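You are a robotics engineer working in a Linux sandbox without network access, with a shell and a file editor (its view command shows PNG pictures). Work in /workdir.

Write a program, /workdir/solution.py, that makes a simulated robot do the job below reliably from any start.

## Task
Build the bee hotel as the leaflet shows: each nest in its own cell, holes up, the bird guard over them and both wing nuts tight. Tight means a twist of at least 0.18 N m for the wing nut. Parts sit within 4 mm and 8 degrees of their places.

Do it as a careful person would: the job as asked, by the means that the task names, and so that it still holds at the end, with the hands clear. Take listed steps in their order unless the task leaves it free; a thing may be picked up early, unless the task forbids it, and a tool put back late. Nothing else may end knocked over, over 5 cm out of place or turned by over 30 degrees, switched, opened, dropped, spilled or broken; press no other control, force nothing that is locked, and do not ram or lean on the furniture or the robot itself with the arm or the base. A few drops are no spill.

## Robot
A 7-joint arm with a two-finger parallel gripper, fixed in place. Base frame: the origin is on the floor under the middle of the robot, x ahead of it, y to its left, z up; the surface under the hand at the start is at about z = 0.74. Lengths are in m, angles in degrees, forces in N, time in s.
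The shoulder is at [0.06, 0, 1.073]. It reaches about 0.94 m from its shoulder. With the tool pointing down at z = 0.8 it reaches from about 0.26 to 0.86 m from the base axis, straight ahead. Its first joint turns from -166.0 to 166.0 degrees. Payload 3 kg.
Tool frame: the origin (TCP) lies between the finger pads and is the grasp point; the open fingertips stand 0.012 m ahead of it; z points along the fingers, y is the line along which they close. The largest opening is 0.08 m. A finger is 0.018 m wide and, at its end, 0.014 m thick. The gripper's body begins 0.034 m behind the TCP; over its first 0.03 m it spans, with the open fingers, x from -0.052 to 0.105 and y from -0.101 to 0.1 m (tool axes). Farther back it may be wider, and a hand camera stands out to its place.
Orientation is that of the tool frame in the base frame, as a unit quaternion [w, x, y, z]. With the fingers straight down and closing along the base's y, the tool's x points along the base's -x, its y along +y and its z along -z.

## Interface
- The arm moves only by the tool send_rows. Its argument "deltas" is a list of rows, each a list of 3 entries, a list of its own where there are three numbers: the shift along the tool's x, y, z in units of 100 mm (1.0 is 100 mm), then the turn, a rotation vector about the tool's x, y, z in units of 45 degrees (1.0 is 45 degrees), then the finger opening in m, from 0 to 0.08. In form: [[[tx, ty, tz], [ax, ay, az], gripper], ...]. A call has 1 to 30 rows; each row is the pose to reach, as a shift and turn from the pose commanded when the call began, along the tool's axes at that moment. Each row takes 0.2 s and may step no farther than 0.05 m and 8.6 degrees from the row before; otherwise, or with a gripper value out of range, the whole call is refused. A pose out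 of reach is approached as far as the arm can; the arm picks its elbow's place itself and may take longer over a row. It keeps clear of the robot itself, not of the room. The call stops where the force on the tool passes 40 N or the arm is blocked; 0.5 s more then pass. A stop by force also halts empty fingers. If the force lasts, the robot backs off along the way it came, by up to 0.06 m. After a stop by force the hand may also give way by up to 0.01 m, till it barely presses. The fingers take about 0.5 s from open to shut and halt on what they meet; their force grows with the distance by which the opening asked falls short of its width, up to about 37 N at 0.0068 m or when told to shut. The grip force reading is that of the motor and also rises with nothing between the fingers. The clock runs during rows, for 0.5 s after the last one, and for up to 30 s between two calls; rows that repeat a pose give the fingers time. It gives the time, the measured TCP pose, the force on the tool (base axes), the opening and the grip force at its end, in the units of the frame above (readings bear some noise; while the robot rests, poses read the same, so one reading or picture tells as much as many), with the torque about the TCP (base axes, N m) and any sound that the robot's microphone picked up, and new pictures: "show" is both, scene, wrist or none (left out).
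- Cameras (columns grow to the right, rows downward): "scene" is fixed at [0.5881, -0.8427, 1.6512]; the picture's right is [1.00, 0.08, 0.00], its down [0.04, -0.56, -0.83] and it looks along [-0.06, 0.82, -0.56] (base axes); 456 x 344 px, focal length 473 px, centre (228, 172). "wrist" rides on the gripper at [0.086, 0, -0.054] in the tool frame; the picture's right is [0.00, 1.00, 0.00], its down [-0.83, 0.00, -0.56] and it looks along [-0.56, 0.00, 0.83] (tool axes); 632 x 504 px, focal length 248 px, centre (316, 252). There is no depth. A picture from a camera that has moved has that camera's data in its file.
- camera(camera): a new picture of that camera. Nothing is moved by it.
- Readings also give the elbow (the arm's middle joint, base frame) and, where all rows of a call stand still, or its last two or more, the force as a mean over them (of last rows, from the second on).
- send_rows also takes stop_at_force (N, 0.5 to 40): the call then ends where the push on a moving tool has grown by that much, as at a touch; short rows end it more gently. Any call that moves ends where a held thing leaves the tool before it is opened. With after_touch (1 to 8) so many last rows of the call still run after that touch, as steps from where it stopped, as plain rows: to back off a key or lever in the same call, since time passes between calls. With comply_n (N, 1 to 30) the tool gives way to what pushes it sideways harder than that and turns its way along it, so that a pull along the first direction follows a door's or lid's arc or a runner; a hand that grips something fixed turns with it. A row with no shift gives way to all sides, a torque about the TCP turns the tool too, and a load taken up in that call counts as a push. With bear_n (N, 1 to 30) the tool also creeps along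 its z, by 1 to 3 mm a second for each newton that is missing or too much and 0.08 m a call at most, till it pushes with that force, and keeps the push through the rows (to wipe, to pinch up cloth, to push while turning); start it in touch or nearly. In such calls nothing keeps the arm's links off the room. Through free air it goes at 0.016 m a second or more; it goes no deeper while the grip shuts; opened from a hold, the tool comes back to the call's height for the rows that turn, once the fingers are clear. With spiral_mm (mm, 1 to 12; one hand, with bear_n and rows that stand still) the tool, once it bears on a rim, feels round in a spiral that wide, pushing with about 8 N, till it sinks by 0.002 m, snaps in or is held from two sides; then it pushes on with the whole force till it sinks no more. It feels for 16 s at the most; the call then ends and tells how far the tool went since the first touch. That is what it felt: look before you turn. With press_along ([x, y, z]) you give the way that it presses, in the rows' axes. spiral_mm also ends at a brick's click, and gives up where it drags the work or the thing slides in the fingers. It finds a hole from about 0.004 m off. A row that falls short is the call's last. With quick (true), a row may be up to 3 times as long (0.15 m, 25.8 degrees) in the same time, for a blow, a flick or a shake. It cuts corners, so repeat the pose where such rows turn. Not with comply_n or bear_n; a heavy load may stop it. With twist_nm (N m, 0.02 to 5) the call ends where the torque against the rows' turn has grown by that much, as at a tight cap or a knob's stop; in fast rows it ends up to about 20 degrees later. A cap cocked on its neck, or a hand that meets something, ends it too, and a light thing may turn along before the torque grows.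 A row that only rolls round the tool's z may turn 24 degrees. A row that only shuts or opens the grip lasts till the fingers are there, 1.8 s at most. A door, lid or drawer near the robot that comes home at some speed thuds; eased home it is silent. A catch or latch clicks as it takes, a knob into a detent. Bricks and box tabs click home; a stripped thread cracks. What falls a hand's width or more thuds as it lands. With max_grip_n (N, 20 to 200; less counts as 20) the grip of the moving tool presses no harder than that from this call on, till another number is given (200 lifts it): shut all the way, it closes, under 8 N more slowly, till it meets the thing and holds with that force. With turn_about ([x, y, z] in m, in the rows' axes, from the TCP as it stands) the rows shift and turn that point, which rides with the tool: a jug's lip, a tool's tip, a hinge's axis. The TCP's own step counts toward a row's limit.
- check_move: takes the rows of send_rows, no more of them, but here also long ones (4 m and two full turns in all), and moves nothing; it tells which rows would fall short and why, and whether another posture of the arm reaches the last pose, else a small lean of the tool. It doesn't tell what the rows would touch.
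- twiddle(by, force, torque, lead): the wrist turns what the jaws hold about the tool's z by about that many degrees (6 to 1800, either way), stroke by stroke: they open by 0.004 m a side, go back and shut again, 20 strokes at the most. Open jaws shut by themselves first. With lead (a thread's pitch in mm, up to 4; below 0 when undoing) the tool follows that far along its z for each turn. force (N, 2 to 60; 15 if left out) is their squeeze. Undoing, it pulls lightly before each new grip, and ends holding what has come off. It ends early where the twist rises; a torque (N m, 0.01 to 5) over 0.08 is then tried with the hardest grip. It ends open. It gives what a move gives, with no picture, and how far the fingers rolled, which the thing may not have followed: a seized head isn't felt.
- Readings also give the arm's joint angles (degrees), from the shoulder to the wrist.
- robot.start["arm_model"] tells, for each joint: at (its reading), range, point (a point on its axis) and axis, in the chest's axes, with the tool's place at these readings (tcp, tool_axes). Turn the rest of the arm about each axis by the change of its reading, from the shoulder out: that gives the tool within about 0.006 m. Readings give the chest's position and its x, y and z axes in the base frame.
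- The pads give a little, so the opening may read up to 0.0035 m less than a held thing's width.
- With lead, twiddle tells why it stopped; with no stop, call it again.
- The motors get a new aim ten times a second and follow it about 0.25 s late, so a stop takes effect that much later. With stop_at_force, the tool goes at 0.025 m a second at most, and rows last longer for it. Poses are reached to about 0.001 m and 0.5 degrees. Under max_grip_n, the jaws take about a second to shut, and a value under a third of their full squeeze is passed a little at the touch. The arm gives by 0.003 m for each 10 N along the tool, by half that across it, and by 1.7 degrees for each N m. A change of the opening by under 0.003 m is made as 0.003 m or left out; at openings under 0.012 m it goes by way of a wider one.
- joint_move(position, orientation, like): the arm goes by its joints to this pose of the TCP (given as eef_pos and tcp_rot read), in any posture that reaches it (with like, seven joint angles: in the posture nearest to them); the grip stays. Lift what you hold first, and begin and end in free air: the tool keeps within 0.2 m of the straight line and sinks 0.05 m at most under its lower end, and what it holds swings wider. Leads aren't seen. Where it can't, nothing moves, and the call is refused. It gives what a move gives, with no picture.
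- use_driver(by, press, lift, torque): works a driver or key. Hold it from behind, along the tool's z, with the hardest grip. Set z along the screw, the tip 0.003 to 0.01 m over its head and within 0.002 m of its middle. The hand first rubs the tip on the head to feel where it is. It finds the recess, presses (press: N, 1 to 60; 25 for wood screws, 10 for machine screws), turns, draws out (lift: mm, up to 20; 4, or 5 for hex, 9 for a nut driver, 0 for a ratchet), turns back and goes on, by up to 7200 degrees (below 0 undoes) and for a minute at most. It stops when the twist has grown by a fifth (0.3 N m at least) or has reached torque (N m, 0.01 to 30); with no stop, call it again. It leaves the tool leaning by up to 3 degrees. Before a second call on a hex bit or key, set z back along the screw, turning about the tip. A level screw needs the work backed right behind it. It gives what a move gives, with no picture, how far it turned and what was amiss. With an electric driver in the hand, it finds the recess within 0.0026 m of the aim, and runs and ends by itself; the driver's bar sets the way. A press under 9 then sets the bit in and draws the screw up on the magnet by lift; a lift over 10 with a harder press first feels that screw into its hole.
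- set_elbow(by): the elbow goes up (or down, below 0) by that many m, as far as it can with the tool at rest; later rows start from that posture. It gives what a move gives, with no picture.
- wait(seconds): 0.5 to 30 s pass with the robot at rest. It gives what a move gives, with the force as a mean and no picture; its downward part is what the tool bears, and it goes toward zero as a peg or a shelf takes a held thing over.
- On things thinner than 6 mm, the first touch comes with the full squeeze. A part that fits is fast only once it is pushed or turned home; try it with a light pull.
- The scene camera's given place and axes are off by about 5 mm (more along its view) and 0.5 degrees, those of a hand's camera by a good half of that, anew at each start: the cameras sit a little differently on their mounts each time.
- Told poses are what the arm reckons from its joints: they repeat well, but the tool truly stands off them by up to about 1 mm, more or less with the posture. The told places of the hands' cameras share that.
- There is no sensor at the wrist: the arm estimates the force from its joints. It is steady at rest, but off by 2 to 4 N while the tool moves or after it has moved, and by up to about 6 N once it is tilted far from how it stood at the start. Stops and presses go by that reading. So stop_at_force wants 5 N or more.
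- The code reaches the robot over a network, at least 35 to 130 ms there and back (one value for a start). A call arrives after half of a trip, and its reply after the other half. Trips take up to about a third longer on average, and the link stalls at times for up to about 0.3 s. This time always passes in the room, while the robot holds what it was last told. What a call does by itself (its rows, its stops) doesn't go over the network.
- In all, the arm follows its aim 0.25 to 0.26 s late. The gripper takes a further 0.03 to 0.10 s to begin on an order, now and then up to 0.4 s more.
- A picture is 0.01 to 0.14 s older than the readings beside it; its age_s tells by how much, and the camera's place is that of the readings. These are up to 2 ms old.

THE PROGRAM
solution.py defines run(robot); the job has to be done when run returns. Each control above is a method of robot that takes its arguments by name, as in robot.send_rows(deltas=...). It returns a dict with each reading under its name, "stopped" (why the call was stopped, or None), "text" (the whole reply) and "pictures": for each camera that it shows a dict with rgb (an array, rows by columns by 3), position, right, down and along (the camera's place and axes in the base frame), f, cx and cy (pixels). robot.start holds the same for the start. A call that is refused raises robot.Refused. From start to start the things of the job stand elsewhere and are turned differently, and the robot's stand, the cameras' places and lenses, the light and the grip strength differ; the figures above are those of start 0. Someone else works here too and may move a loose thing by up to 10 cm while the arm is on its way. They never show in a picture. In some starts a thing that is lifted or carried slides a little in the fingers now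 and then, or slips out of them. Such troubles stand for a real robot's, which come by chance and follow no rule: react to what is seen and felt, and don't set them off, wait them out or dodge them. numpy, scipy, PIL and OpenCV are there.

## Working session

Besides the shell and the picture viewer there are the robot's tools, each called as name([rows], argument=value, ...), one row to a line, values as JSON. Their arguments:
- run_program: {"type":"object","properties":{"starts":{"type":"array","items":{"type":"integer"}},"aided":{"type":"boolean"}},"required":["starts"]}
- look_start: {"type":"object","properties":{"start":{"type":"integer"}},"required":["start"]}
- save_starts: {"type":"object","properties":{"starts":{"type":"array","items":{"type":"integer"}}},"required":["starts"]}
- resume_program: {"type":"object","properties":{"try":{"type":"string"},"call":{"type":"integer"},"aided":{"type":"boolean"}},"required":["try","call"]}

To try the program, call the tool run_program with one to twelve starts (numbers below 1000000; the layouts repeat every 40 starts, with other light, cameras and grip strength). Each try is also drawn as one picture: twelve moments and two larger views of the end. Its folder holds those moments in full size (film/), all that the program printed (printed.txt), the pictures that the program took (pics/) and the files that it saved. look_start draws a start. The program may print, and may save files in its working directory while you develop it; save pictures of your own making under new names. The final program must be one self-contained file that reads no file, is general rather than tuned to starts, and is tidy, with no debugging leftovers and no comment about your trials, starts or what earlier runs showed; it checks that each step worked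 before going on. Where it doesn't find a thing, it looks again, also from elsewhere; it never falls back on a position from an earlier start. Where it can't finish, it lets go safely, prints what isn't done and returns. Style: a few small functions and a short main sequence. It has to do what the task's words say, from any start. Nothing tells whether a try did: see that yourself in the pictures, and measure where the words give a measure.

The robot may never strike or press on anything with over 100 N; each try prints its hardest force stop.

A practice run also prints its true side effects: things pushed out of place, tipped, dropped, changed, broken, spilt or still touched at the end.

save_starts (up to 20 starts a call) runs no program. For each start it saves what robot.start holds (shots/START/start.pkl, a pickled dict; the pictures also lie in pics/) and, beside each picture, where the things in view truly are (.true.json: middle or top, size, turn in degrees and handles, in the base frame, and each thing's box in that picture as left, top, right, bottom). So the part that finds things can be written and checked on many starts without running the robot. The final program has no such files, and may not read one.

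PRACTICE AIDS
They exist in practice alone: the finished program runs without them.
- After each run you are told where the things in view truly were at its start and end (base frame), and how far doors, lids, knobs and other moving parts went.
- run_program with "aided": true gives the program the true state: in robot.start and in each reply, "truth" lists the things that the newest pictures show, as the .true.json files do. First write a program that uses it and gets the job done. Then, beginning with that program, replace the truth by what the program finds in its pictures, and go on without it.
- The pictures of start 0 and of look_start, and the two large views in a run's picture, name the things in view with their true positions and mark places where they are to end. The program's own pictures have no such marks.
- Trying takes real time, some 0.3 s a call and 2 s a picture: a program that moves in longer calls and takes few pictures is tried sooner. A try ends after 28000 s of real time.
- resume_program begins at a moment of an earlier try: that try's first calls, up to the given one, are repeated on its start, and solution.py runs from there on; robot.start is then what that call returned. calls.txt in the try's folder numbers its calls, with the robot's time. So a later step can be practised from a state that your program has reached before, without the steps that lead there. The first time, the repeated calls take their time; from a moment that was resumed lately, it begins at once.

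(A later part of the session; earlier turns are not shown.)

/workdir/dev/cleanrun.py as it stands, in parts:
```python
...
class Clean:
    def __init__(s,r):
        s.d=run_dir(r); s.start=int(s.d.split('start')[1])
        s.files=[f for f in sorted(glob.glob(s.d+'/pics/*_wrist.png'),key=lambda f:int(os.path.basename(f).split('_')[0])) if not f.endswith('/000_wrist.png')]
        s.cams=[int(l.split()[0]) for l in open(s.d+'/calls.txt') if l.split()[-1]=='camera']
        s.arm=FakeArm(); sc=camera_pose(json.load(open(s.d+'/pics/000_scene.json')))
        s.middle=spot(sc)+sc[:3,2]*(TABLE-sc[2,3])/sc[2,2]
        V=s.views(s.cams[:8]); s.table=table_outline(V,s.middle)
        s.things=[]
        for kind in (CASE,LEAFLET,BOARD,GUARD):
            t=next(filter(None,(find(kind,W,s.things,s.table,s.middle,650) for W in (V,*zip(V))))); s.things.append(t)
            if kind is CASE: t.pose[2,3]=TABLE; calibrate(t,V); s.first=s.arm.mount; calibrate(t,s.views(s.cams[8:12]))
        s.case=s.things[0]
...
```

View /workdir/view/a.png

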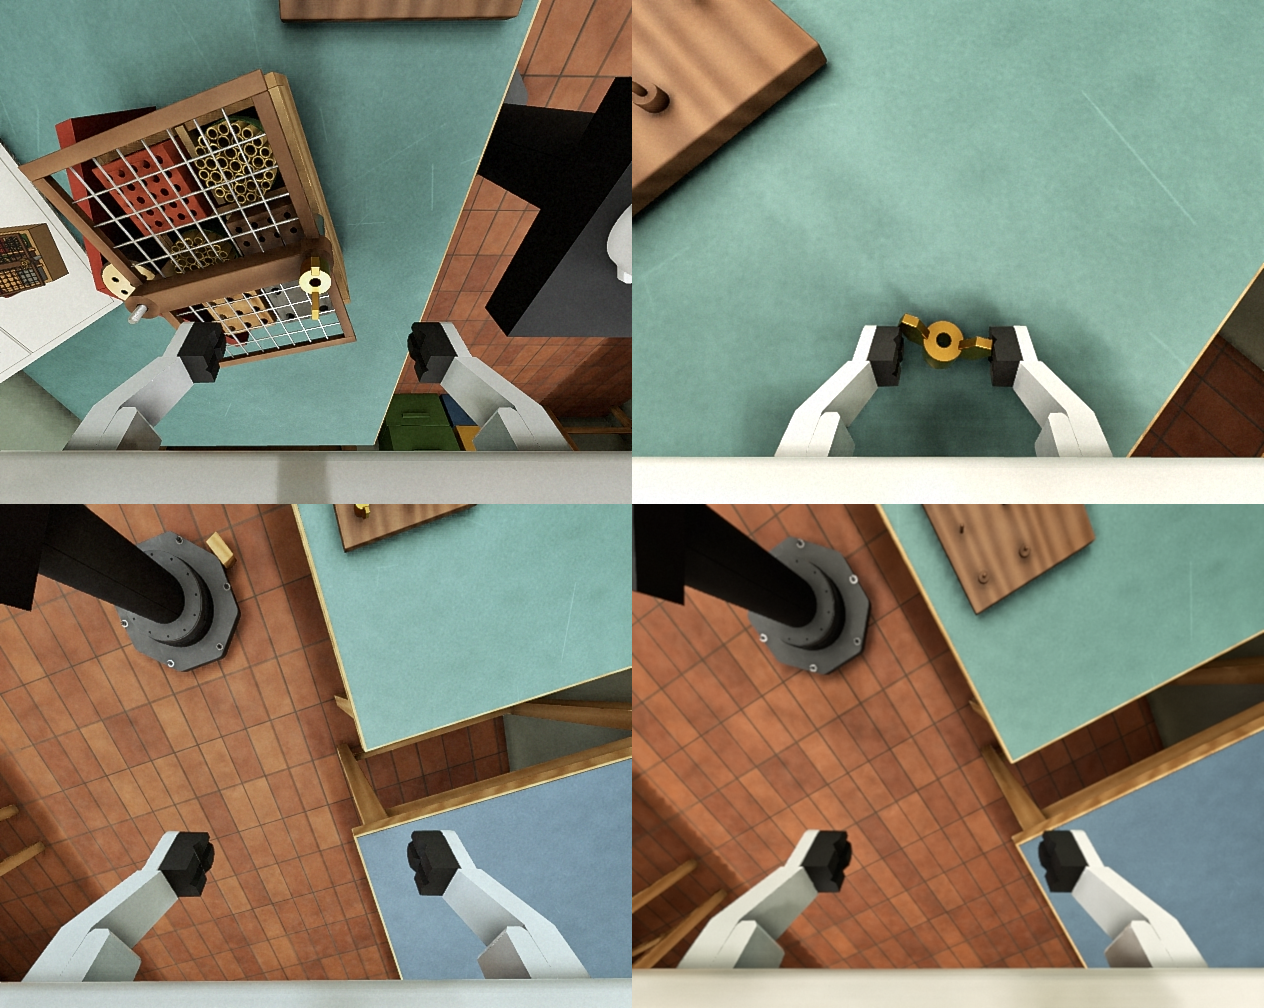

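```bash
cd /workdir; for s in 101 102 103 105; do echo "== $s"; ls runs/056_start$s/pics/*wrist.png | sed 's/.*\///; s/_wrist.png//' | tr '\n' ' '; echo; done; cat dev/raw.py; cat dev/cleanrun.py
```

```text
== 101
000 002 005 007 009 012 014 016 019 022 024 027 029 033 035 043 045 051 054 056 064 066 072 074 077 084 086 092 094 098 105 107 113 115 119 126 128 133 136 138 145 147 154 156 158 165 167 169 175 177 182 185 187 194 196 201 203 209 211 216 219 234 236 239 241 243 245 248 250 256 258 265 267 269 276 278 283 285 287 298 300 302 307 310 312 315 323 325 332 335 338 341 352 355 357 361 364 366 370 385 387 389 392 395 397 400 408 410 416 418 426 428 433 435 437 443 445 452 454 456 462 472 474 476 478 481 483 486 497 499 501 503 506 508 512 519 521 528 531 533 538 545 547 553 555 561 563 568 571 573 579 581 586 588 591 597 599 605 607 610 617 619 626 629 631 
== 102
000 002 005 007 009 012 014 016 019 022 024 027 029 032 034 042 044 050 053 055 065 068 074 078 086 088 094 096 100 106 108 110 113 115 122 124 129 132 135 142 144 149 152 155 163 165 167 169 173 179 181 187 189 191 198 200 207 209 211 218 220 226 228 231 237 239 245 247 249 255 258 263 265 267 278 280 282 286 289 291 294 302 304 311 315 317 321 328 331 337 339 348 351 353 356 359 361 364 373 375 377 383 386 393 395 401 403 406 412 414 419 421 423 431 433 438 440 443 449 451 457 459 462 468 470 475 477 485 488 490 566 569 581 583 585 594 596 598 600 603 614 616 
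== 103
000 002 005 007 009 012 014 016 019 022 024 027 029 032 034 043 045 051 054 056 064 066 072 074 077 084 087 093 095 099 105 108 114 116 119 128 130 135 137 143 145 151 153 155 162 164 171 173 175 183 185 192 194 196 206 208 211 215 217 219 222 224 226 228 230 232 234 236 240 242 244 248 250 252 254 256 258 260 262 265 267 269 271 273 276 278 280 282 284 286 292 294 296 299 301 303 306 308 310 312 314 316 318 320 324 326 328 331 333 335 338 340 342 344 346 348 350 352 355 357 359 361 363 365 367 369 374 377 379 382 384 386 388 391 393 395 401 403 405 409 411 413 415 417 419 421 423 425 427 429 433 435 437 440 442 444 446 448 450 452 455 457 459 461 463 465 467 469 471 473 476 478 483 485 487 490 492 494 497 499 501 503 505 507 509 511 514 516 518 522 
== 105
000 002 005 007 009 012 014 016 019 022 024 027 029 033 035 044 046 052 055 057 065 067 073 075 078 086 088 094 096 100 107 109 115 117 120 127 130 135 138 140 147 149 156 158 160 168 170 177 180 183 190 193 198 201 204 210 212 218 220 222 229 231 237 239 242 248 250 255 258 260 267 269 271 277 279 282 288 291 296 298 301 308 310 317 321 323 325 328 331 337 339 346 350 352 437 440 449 451 459 461 463 465 468 475 477 485 489 491 493 496 498 500 503 505 507 509 511 513 515 517 519 521 523 527 529 531 533 535 537 539 541 
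"""dev/raw.py RUN call... : wrist pictures of a run without instrumentation."""
import sys,glob,cv2,numpy as np
d=glob.glob(f'/workdir/runs/{sys.argv[1]}*')[0]
files=[f for f in sorted(glob.glob(d+'/pics/*_wrist.png'),key=lambda f:int(f.split('/')[-1].split('_')[0])) if not f.endswith('/000_wrist.png')]
cams=[int(l.split()[0]) for l in open(d+'/calls.txt') if l.split()[-1]=='camera']
ims=[]
for a in sys.argv[2:]:
    n=min(cams,key=lambda c:abs(c-int(a))); im=cv2.imread(files[cams.index(n)])[:400,50:580]; im=cv2.resize(im,(424,320),interpolation=cv2.INTER_AREA); cv2.putText(im,f'{n}',(5,25),0,0.8,(0,255,255),2); ims.append(im)
while len(ims)%3: ims.append(ims[0]*0)
cv2.imwrite('/workdir/view/a.png',np.vstack([np.hstack(ims[i:i+3]) for i in range(0,len(ims),3)]))
"""Offline helpers for runs without instrumentation: redo the survey's calibration from the pictures."""
exec(open('/workdir/dev/off.py').read())
class Clean:
    def __init__(s,r):
        s.d=run_dir(r); s.start=int(s.d.split('start')[1])
        s.files=[f for f in sorted(glob.glob(s.d+'/pics/*_wrist.png'),key=lambda f:int(os.path.basename(f).split('_')[0])) if not f.endswith('/000_wrist.png')]
        s.cams=[int(l.split()[0]) for l in open(s.d+'/calls.txt') if l.split()[-1]=='camera']
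        s.arm=FakeArm(); sc=camera_pose(json.load(open(s.d+'/pics/000_scene.json')))
        s.middle=spot(sc)+sc[:3,2]*(TABLE-sc[2,3])/sc[2,2]
        V=s.views(s.cams[:8]); s.table=table_outline(V,s.middle)
        s.things=[]
        for kind in (CASE,LEAFLET,BOARD,GUARD):
            t=next(filter(None,(find(kind,W,s.things,s.table,s.middle,650) for W in (V,*zip(V))))); s.things.append(t)
            if kind is CASE: t.pose[2,3]=TABLE; calibrate(t,V); s.first=s.arm.mount; calibrate(t,s.views(s.cams[8:12]))
        s.case=s.things[0]
    def views(s,calls,gap=80): return [mkview(picture(s.files[s.cams.index(n)]),s.arm,gap) for n in calls]
    def built(s,n):
        s.things+= [Thing(k,s.case.pose@seat,seat) for k,seat in STEPS[:n]]
```

```bash
cd /workdir; cat > dev/byname.py <<'E'
"""dev/byname.py RUN number... : wrist pictures by their file numbers."""
import sys,glob,cv2,numpy as np
d=glob.glob(f'/workdir/runs/{sys.argv[1]}*')[0]
ims=[]
for a in sys.argv[2:]:
    im=cv2.imread(f'{d}/pics/{int(a):03d}_wrist.png')[:400,50:580]; im=cv2.resize(im,(424,320),interpolation=cv2.INTER_AREA); cv2.putText(im,a,(5,25),0,0.8,(0,255,255),2); ims.append(im)
while len(ims)%3: ims.append(ims[0]*0)
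cv2.imwrite('/workdir/view/a.png',np.vstack([np.hstack(ims[i:i+3]) for i in range(0,len(ims),3)]))
E
python dev/byname.py 056_start105 350 352 437 440 449 451 459 461 463 465 468 475; cp view/a.png view/b.png; python dev/byname.py 056_start105 477 485 489 491 493 496 498 500 503 505 507 509; ls runs/056_start105/.link | head -5; ls runs/056_start105/.link | wc -l
```

```text
answer0
answer1
answer10
answer100
answer101
992
```

View /workdir/view/b.png

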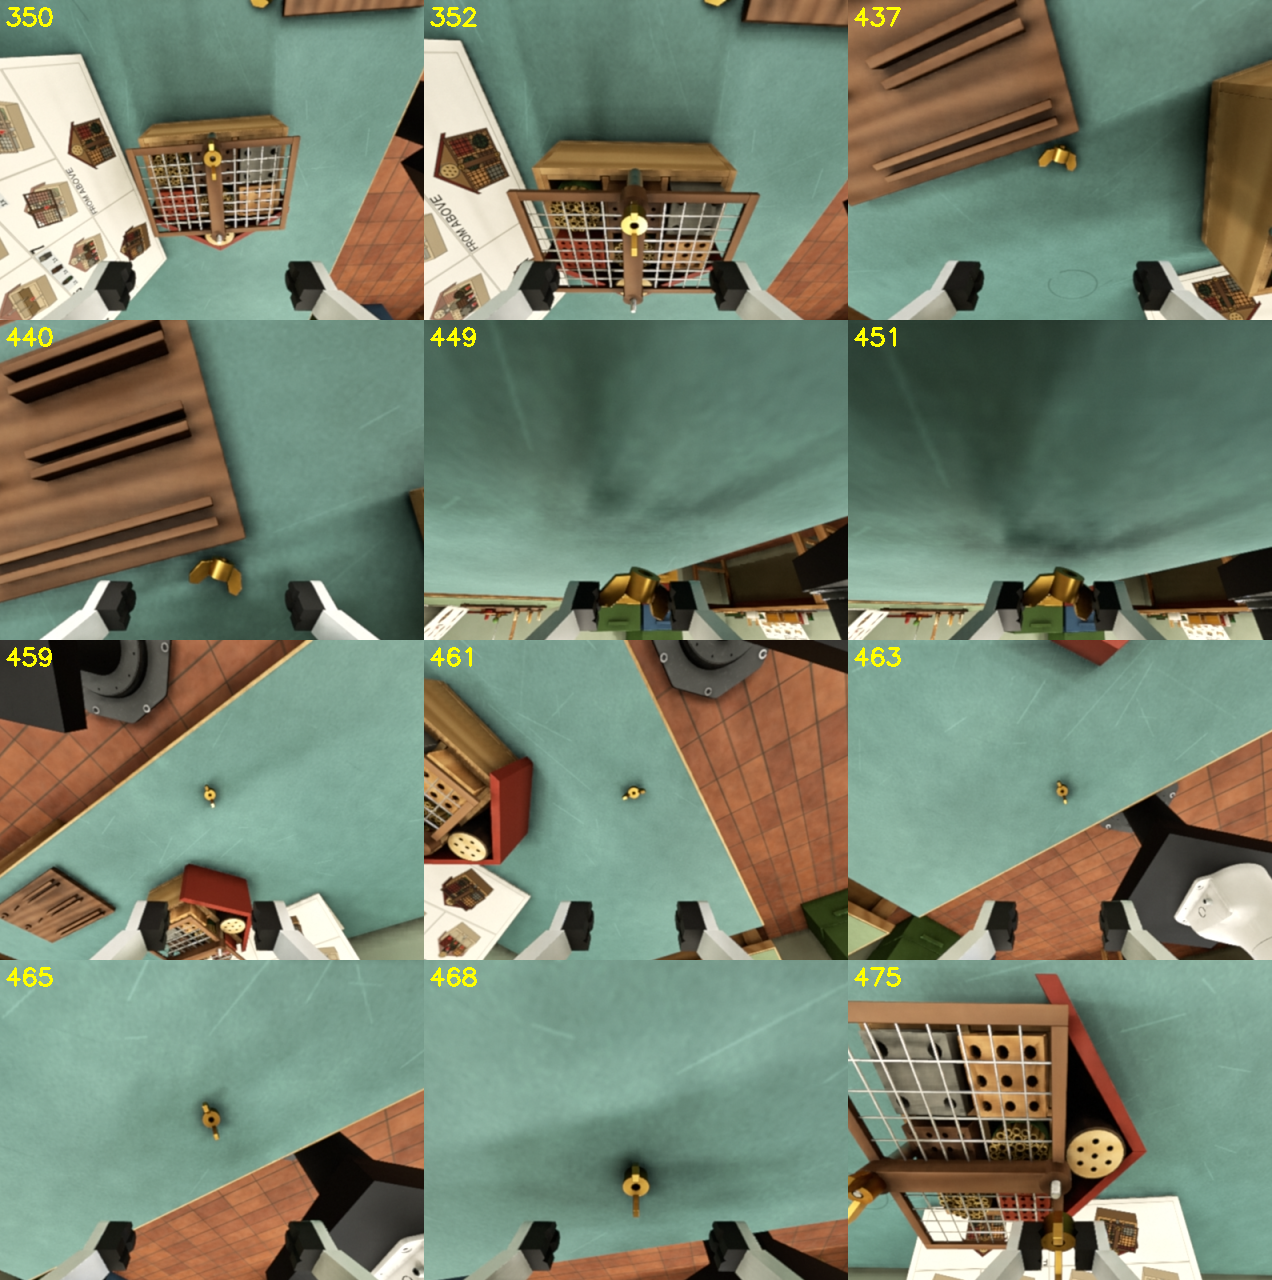

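View /workdir/view/a.png

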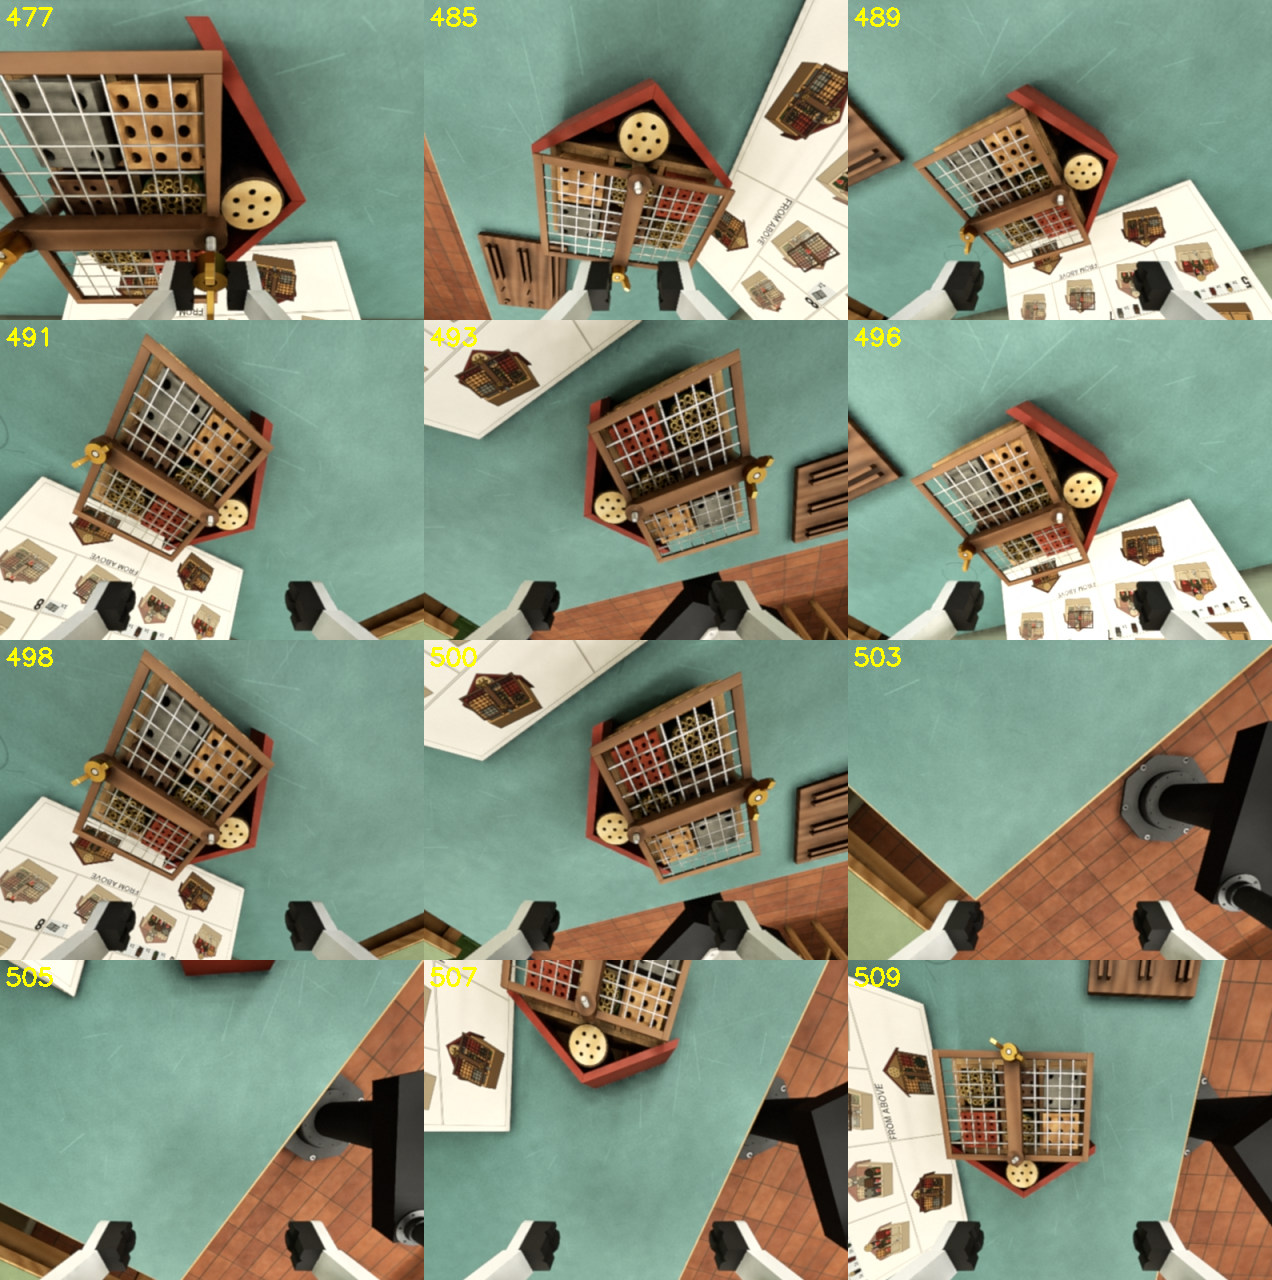

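```bash
cd /workdir; python dev/byname.py 056_start105 308 310 317 321 323 325 328 331 337 339 346 350; cp view/a.png view/b.png; python dev/byname.py 056_start102 457 459 462 468 470 475 477 485 488 490 566 569 581 583 585 594 596 598 600 603 614 616
```

```text
(no output)
```

View /workdir/view/b.png

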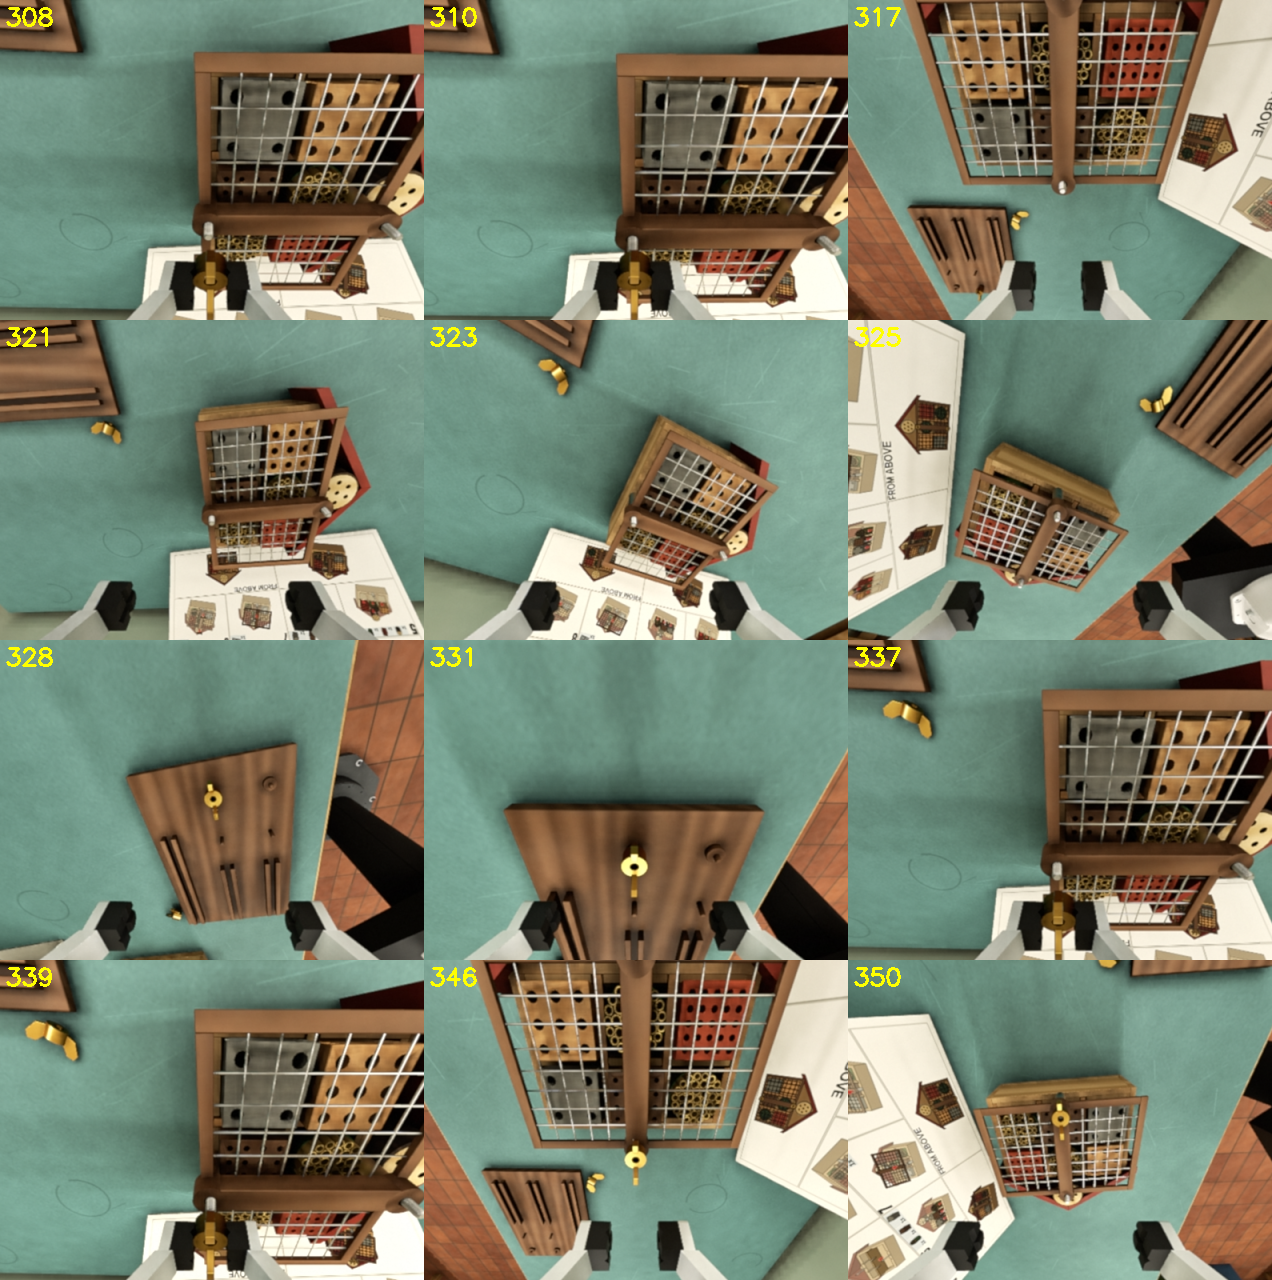

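View /workdir/view/a.png

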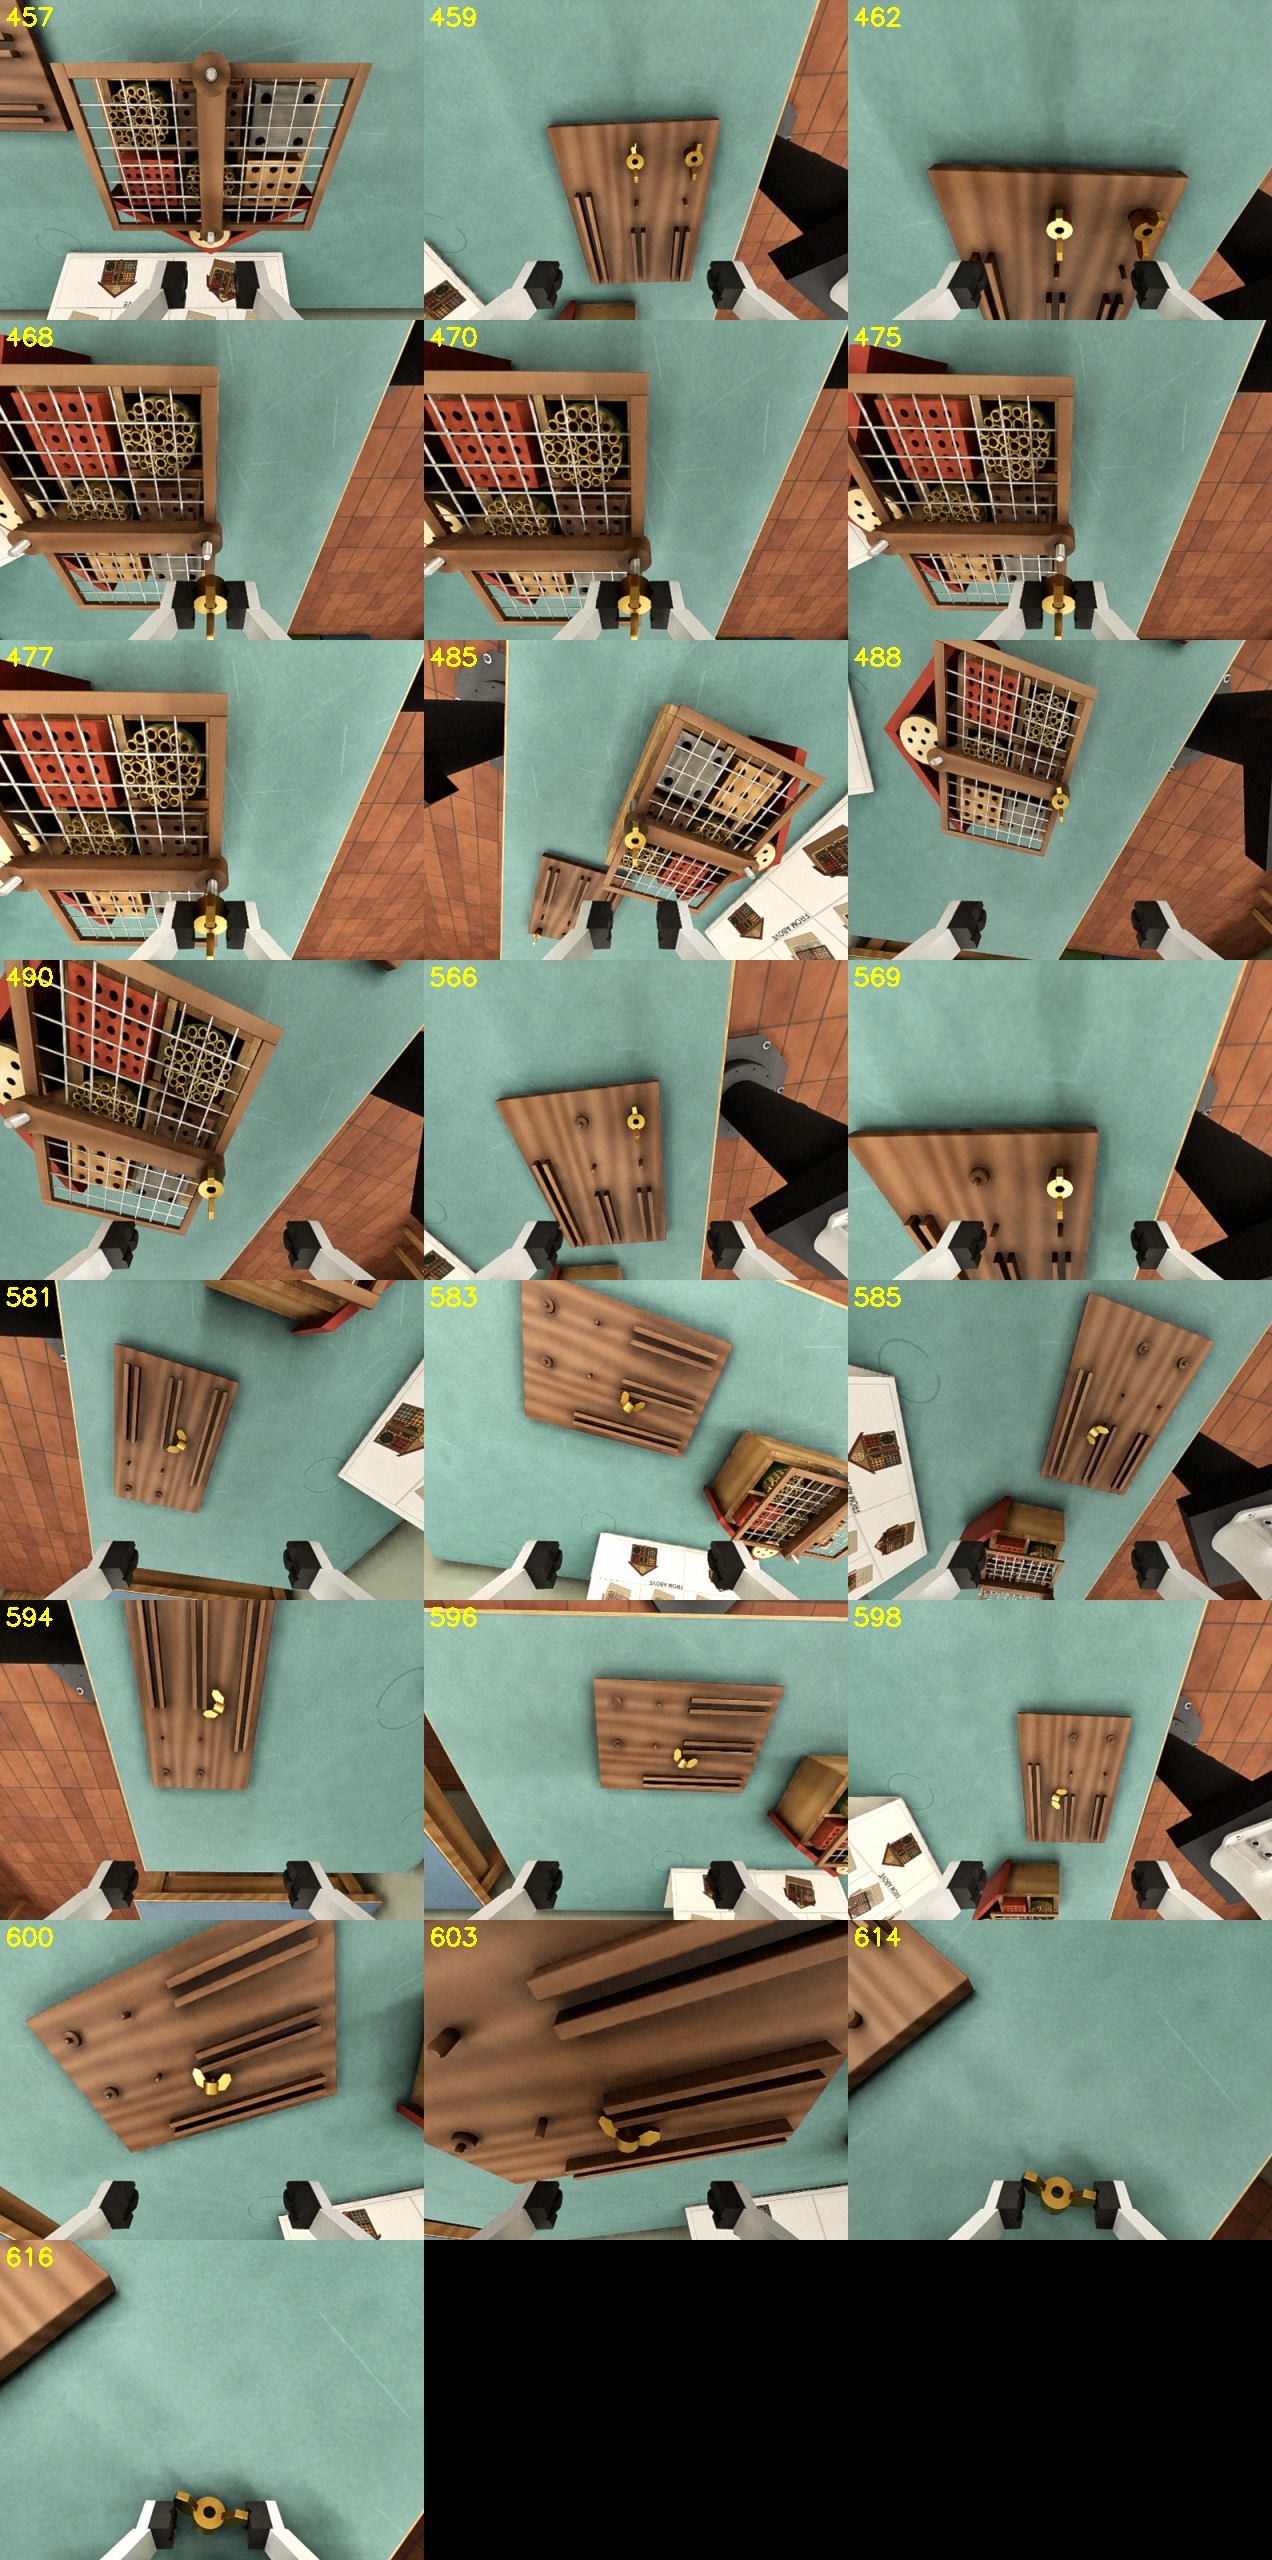

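```bash
cd /workdir; python - <<'E'
import cv2,numpy as np
L=[('056_start105',308),('056_start105',310),('056_start105',337),('056_start105',339),('056_start105',475),('056_start105',477),('056_start102',470),('056_start102',477)]
ims=[]
for r,n in L:
    im=cv2.imread(f'runs/{r}/pics/{n:03d}_wrist.png')[260:420,256:376]; im=cv2.resize(im,None,fx=2.6,fy=2.6,interpolation=cv2.INTER_CUBIC); cv2.putText(im,f'{r[-3:]}:{n}',(5,25),0,0.8,(0,255,255),2); ims.append(im)
cv2.imwrite('view/a.png',np.vstack([np.hstack(ims[:4]),np.hstack(ims[4:])]))
E
cat src/e_parts.py | sed -n 1,145p
```

```text
# ---------------------------------------------------------------- the parts

@dataclass
class Rest:
    """A way to lie: the pose on a support, the height and tints of the face seen from above, the turn
    after which that face looks the same, the heights of likely supports, turns that the face can't tell,
    and how much its brightness varies."""
    attitude: np.ndarray
    face: float
    tint: tuple
    period: float
    levels: tuple = (0,)
    unseen_turns: tuple = (0,)
    shading: float = 0.28


@dataclass(eq=False)
class Kind:
    """A sort of thing."""
    name: str
    shape: Shape
    rests: list
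    grasps: tuple = ()                  # poses of the hand on it, each with its width between the fingers
    twins: tuple = ()                   # its poses that count as one
    slack: tuple = (6, 6, 0, 0, 0, 4)   # how far it may be off an upright sighting
    upsets: tuple = ()                  # the same after a fall
    perches: tuple = ()                 # attitudes that it passes through to be stood up
    slants: tuple = ()                  # attitudes from which it settles upright
    spare_grasps: tuple = ()            # for want of better ones
    drop: int = 33                      # how far above its place it may be let go
    least_share: float = 0.42           # of its edges that has to show where it is expected
    most_tilt: int = 180                # in which it is sought after a fall
    most_slope: float = 0.3             # of the line along which the fingers close on it


@dataclass(eq=False)
class Thing:
    """A thing that was seen, its pose in the case once it is built in, and the hand's poses in tries to pick it."""
    kind: Kind
    pose: np.ndarray
    seat: np.ndarray = None
    lost: bool = False
    tries: tuple = ()

    @property
    def shape(self):
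        return self.kind.shape

    @property
    def skin(self):
        return apply(self.pose, self.shape.skin)

    @property
    def middle(self):
        return apply(self.pose, self.shape.middle)

    @property
    def fallen(self):
        return bool(self.pose[2, 2] < 0.97)


def upright(*details, **more):
    return Rest(np.eye(4), *details, **more)


def lying(radius, face, tint, *details, **more):
    return Rest(shift(z=radius) @ turn(x=90), face, tint, 180, *details, **more)


def flipped(height):
    return shift(z=height) @ turn(x=180)


def spins(step):
    return [turn(z=yaw) for yaw in range(0, 360, step)]


def grasps(width, places, pitches=(0,), yaw=0):
    return [(shift(*place) @ pointing(yaw, pitch), width) for place, pitch in product(places, pitches)]


def nest(name, shape, rests, step):
    by_top = grasps(50, [(0, 0, 85)], (0, -15, 15, -30, 30, -38, 38, -45, 45))
    by_side = grasps(50, [(0, 0, z) for z in (45, 20, 70)], (90, 75, 105))
    ways = [(end @ grasp, width) for end in (np.eye(4), flipped(90)) for grasp, width in by_top + by_side]
    return Kind(name, shape, rests, ways, spins(step))


def block(name, rows, pitch, radius, tint):
    side = np.add(tint, (-0.15, 0.05, -0.05))
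    kind = nest(name, block_shape(rows, pitch, radius), [upright(90, tint, 90), lying(25, 50, side, (0,), (0, 180))], 90)
    kind.spare_grasps = grasps(50, [(22, 0, z) for z in (45, 20, 70)], (90, 70, 110))
    for s in (-1, 1):
        kind.spare_grasps += grasps(50, [(s * 17, 0, 83)], (s * 38, s * 45))
        kind.spare_grasps += grasps(70, [(s * 3, s * 3, 83)], (s * 38, s * 45), 45)
    return kind


def divider(name, shape, tint, offset):
    end = shape.skin[:, 0].max()
    rests = [upright(70, tint, 180, (0, 15)), lying(3, 6, tint, (0, 20), (0, 180))]
    by_top = grasps(6, [(-offset, 0, 63), (offset, 0, 63)], (0, -15, 15))
    by_corner = grasps(6, [(end - 10, 0, 60)], (37, 45, 53)) + grasps(6, [(10 - end, 0, 60)], (-37, -45, -53))
    by_edges = [(shift(x, 8, 35) @ turn(x=-90) @ pointing(yaw, pitch), 70)
                for x, yaw, pitch in product(np.linspace(12 - end, end - 12, 4), (0, 180), (0, 37, 45, 52))]
    return Kind(name, shape, rests, by_top + by_corner + by_edges, spins(180),
                upsets=[(16, 6, 3, 12, 3, 4)], perches=[shift(z=end) @ turn(y=90)], drop=7)


STEEL = (0.43, 0.29, 0.02)
BRASS = ((0.02, 0.43, -0.66), (0.33, 0.3, -0.38), (0.46, 0.25, -0.08))
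CASE = Kind("case", case_shape(), [upright(94, (-0.23, 0.97, -0.17), 360)], slack=(8, 8, 6, 0, 0, 4))
LEAFLET = Kind("leaflet", leaflet_shape(), [upright(10, (0.5, 0.3, 0.0), 180, (0,), (0, 180))], slack=(25, 25, 0, 0, 0, 4))
BOARD = Kind("divider board", board_shape(), [upright(15, (-0.5, 0.58, -0.25), 180, (0,), (0, 180))])
LONG = divider("long divider", divider_shape(176, (-29, 29), 35, 70), (0.46, 0.34, -0.16), 43)
SHORT = divider("short divider", divider_shape(118.5, (0,), 0, 35), (0.38, 0.43, -0.27), 16)
SPACER = Kind("spacer", spacer_shape(), [upright(38, STEEL, 1, (0, 4, 15)), lying(6.5, 8, STEEL, (0, 4, 15))],
              grasps(13, [(0, 0, 34)], (0, -15, 15, -30, 30)) + grasps(13, [(0, 0, 29)], (-90, -75, -60, -45, 45, 60, 75, 90))
              + [(shift(z=19) @ turn(x=90) @ pointing(0), 38)],
              spins(15) + [flipped(38) @ spin for spin in spins(15)], (6, 6, 2, 0, 0, 4), least_share=0.28)
SPACER.spare_grasps = grasps(13, [(4, 0, 33)], (30, 45)) + [(shift(x, 0, 19) @ turn(x=90) @ pointing(0), 38) for x in (-5, 5)]
GREY = block("grey nest block", 2, 32, 3.8, (0.29, 0.31, -0.03))
PALE = block("pale nest block", 3, 16.5, 3.5, (0.34, 0.44, -0.29))
BROWN = block("brown nest block", 4, 12, 2.3, (-0.13, 0.56, -0.27))
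RED = block("red nest block", 5, 9, 2.3, (-0.14, 0.94, -0.31))
LOG = nest("nest log", log_shape(),
           [upright(90, (0.46, 0.36, -0.16), 60), lying(25, 32, (-0.88, 0.55, -0.23), (0,), (0, 180), 0.4)], 15)
LOG.grasps += grasps(50, [(0, 0, 95)], (0, -15, 15))
REED = nest("reed bundle", reed_shape(),
            [upright(86, (-0.05, 0.44, -0.42), 1, shading=0.7), lying(23, 32, (-0.18, 0.0, -0.55), (0,), (0, 180))], 15)
NESTS = (GREY, PALE, BROWN, RED, LOG, REED)
GUARD = Kind("bird guard", guard_shape(),
             [upright(5.7, (-0.19, 0.59, -0.27), 180, levels) for levels in ((0,), (10, 25, 60, 95, 125))],
             grasps(18, [(0, y, 18) for y in (0, -25, 25)], (0, -15, 15, -30, 30), 90), spins(180), most_tilt=55, most_slope=0.75)
NUT = Kind("wing nut", nut_shape(),
           [upright(12.3, BRASS, 1, (0, 15, 21), range(0, 180, 30)), lying(8.5, 10, BRASS, (0, 4, 15), (0, 180)),
            Rest(shift(z=13.8) @ turn(x=123), 9, BRASS, 180, (0, 4, 15), (0, 180))],
           grasps(17, [(0, 0, 15.5)]), spins(180), (6, 6, 0, 0, 0, 15),
           slants=[shift(z=4.3) @ turn(x=x) for x in (-30, 30)], drop=9, least_share=0.55, most_slope=0.15)
NUT.spare_grasps = grasps(17, [(0, 0, 15.5)], (-15, 15, -30, 30, -45, 45))
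NUT.spare_grasps += grasps(39, [(0, 0, 15)], (*range(-165, 61, 15), 135, 150, 165), 90)
NUT.grasps += grasps(39, [(0, 0, 15)], (75, 90, 105, 120), 90)
NUT.grasps += [(shift(z=7.5) @ turn(x=90) @ pointing(yaw, pitch), 17) for yaw, pitch in product((0, 180), (-18, 0, 18))]
```

View /workdir/view/a.png

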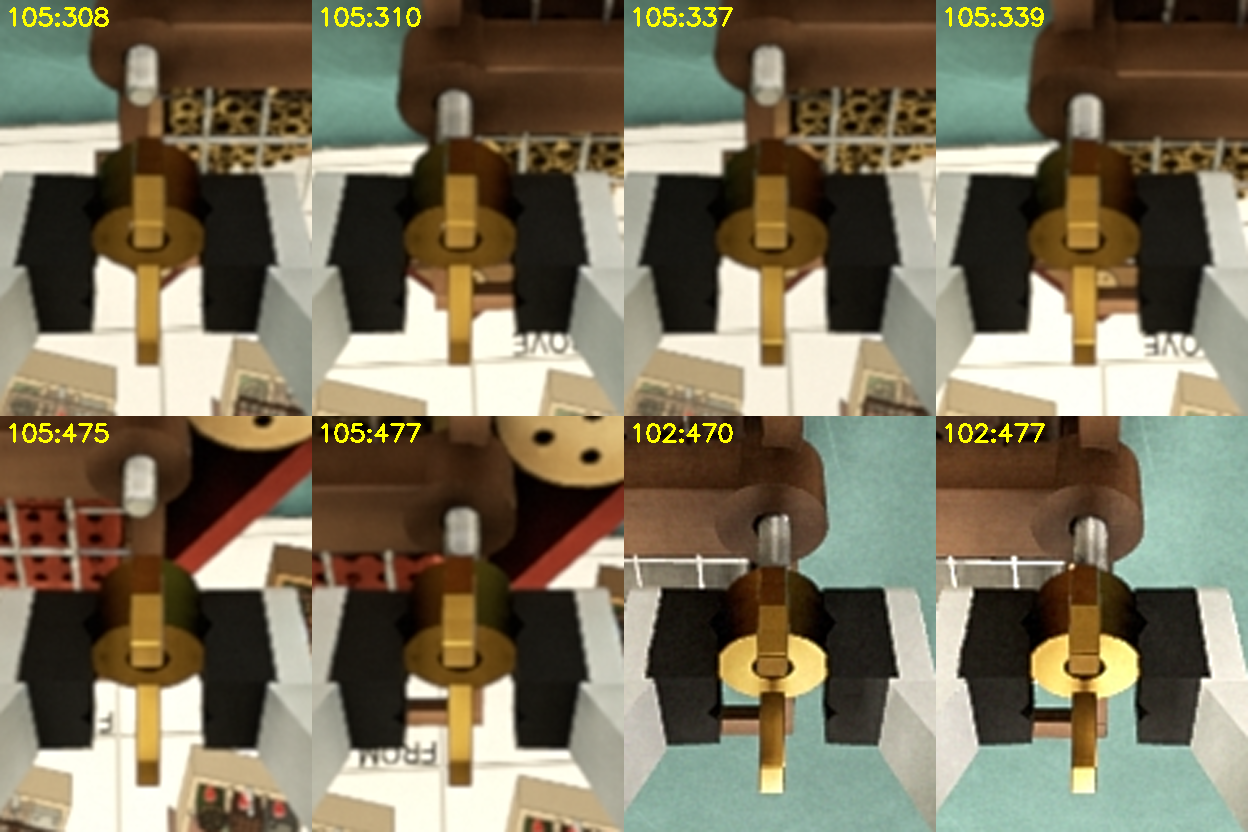

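```bash
cd /workdir; grep -n "def nut_shape" -A16 src/c_shapes.py; grep -n "def case_shape" -A26 src/c_shapes.py; grep -n "def setting" -A32 src/g_plan.py; grep -n "^def plan(" -A32 src/g_plan.py
```

```text
198:def nut_shape():
199-    wing = np.array([(7, 3), (15, 5.5), (19.8, 16), (18, 22), (11.7, 21.5), (6.7, 12.5)])
200-    nut = Shape(2).prism(wing, -1.8, 1.8, lined=True).prism(wing * (-1, 1), -1.8, 1.8, lined=True).turned(turn(x=90))
201-    nut.flanks, nut.edges = nut.edges, nut.edges[:0]
202-    nut.rod(0, 0, 8.5, 0, 12.3).bore(0, 0, 12.3, 3)
203-    for s, z in ((-1, 0), (1, 12.3)):
204-        nut.ring(0, 0, z, 8.5)
205-        nut.loop(rectangle(s * 12, s * 18.5, -2, 2), 22)
206-    return nut
207-
208-
209-def board_shape():
210-    board = Shape(6).box(-100, 160, -146, 23, 0, 15, lined=True)
211-    for x, y, half in ((0, 0, 83), (-28, -62, 54), (-28, -120, 54)):
212-        for side in (-1, 1):
213-            board.box(x - half, x + half, y + side * 3.3, y + side * 10, 15, 27.5)
214-            board.line((x - half, y + side * 10, 27.5), (x + half, y + side * 10, 27.5))
122:def case_shape():
123-    case = Shape().box(-96, 96, -67, 59, 0, 12)
124-    case.line((-96, 57, 82), (-96, -67, 82), (96, -67, 82), (96, 57, 82))
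125-    case.line((-96, 45, 0), (-96, -67, 0), (96, -67, 0), (96, 45, 0))
126-    case.line((-84, 67, 82), (84, 67, 82))
127-    for s in (-1, 1):
128-        case.box(s * 89, s * 96, -67, 59, 0, 82).box(-89, 89, s * 60, s * 67, 0, 82).rod(0, s * 61, 2.8, 82, 147)
129-        case.ring(0, s * 61, 149, 2.1)
130-        case.line((s * 96, -67, 0), (s * 96, -67, 82))
131-        case.prism([(0, 137.8), (s * 110, 60.9), (s * 110, 49.3), (0, 125.8)], 0, 94)
132-        case.line((0, 137.8, 94), (s * 110, 60.9, 94), (s * 110, 49.3, 94), (0, 125.8, 94))
133-        case.line((0, 137.8, 0), (s * 110, 60.9, 0), (s * 110, 60.9, 94))
134-        case.box(-25.7, 25.7, s * 55, s * 60, 12, 82).line((-24, s * 55, 82), (24, s * 55, 82))
135-        for t in (-1, 1):
136-            case.box(s * 84, s * 89, t * 3.3, t * 60, 12, 82).box(s * 32.3, s * 84, t * 55, t * 60, 12, 82)
137-            case.line((s * 84, t * 5, 82), (s * 84, t * 55, 82), (s * 34, t * 55, 82))
138-    return case
139-
140-
141-def divider_shape(length, slots, low, high):
142-    divider = Shape(5, 6).box(-length / 2, length / 2, -3, 3, *((0, low) if low else (high, 70)))
143-    ends = [-length / 2, *(slot + side * 3.4 for slot in slots for side in (-1, 1)), length / 2]
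144-    for x0, x1 in zip(ends[::2], ends[1::2]):
145-        divider.box(x0, x1, -3, 3, low, high)
146-        divider.loop(rectangle(x0 + 2 * (x0 > ends[0]), x1 - 2 * (x1 < ends[-1]), -3, 3), 70 if low else 0)
147-    divider.loop(rectangle(ends[0], ends[-1], -3, 3), 0 if low else 70)
148-    for x, y in product(ends, (-3, 3)):
78:def setting(kind, grasp, width, goal, obstacles, near=None, leeway=0):
79-    """How to bring a thing in this grasp to its goal: the cost, the thing's pose, and the height
80-    above that pose at which the fingers have to let go. None if there is no way."""
81-    best = None
82-    for pose in (goal @ twin for twin in kind.twins if twin[2, 2] > 0):
83-        hand = pose @ grasp
84-        cost = awkwardness(hand) - lean(hand) / 2 + (0 if near is None else abs(polar(hand)[5] - polar(near)[5]))
85-        if lean(hand) < 63 + leeway and can_rise(hand, 140, leeway):
86-            for rise in range(1, kind.drop + leeway + 1, 2):
87-                if best and cost + 2 * rise > best[0]:
88-                    break
89-                if obstacles.room_for_arm(raised(hand, rise), width + 7) > 2:
90-                    best = cost + 2 * rise, pose, rise
91-    return best
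92-
93-
94-def plan(thing, goals, others, daring=False):
95-    """The best way to take a thing to the first of the goals that it can be brought to, and that goal; or None."""
96-    obstacles, options = Obstacles(others), picks(thing, others, daring)
97-    for goal in goals if options else []:
98-        best, tried = None, {}
99-        for cost, reach, grasp, width in options:
100-            if best and cost > best[0]:
101-                break
102-            key = tuple(np.round(grasp, 1).flat)
103-            if key not in tried:
104-                tried[key] = setting(thing.kind, grasp, width, goal, obstacles)
105-            if tried[key] and (not best or cost + tried[key][0] < best[0]):
106-                best = cost + tried[key][0], reach, grasp, width
107-        if best:
108-            return best[1:], goal
109-    return None
110-
94:def plan(thing, goals, others, daring=False):
95-    """The best way to take a thing to the first of the goals that it can be brought to, and that goal; or None."""
96-    obstacles, options = Obstacles(others), picks(thing, others, daring)
97-    for goal in goals if options else []:
98-        best, tried = None, {}
99-        for cost, reach, grasp, width in options:
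100-            if best and cost > best[0]:
101-                break
102-            key = tuple(np.round(grasp, 1).flat)
103-            if key not in tried:
104-                tried[key] = setting(thing.kind, grasp, width, goal, obstacles)
105-            if tried[key] and (not best or cost + tried[key][0] < best[0]):
106-                best = cost + tried[key][0], reach, grasp, width
107-        if best:
108-            return best[1:], goal
109-    return None
110-
111-
112-def free_places(thing, others, table):
113-    """A few poses on the bare table within easy reach and well away from everything; best first."""
114-    points, rated, places = Obstacles(others).points[::5, :2], [], []
115-    for radius, azimuth in product(range(430, 680, 30), range(-120, 121, 4)):
116-        place = SHOULDER[:2] + radius * heading(azimuth)[:2]
117-        room = min(norm(points - place).min(), 2 * inside(table, place), 150)
118-        rated.append((room - 0.05 * norm(place - thing.middle[:2]), standing(*place, TABLE, azimuth)))
119-    for _, place in sorted(rated, key=lambda entry: -entry[0]):
120-        if not places or (inside(table, spot(place)) > 30 and all(apart(place, other) > 80 for other in places)):
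121-            places.append(place)
122-    return places[:4]
123-
124-
125-def cradles(things):
126-    """Poses of a nut that lies in a groove of the board, where it can't roll onto one wing."""
```

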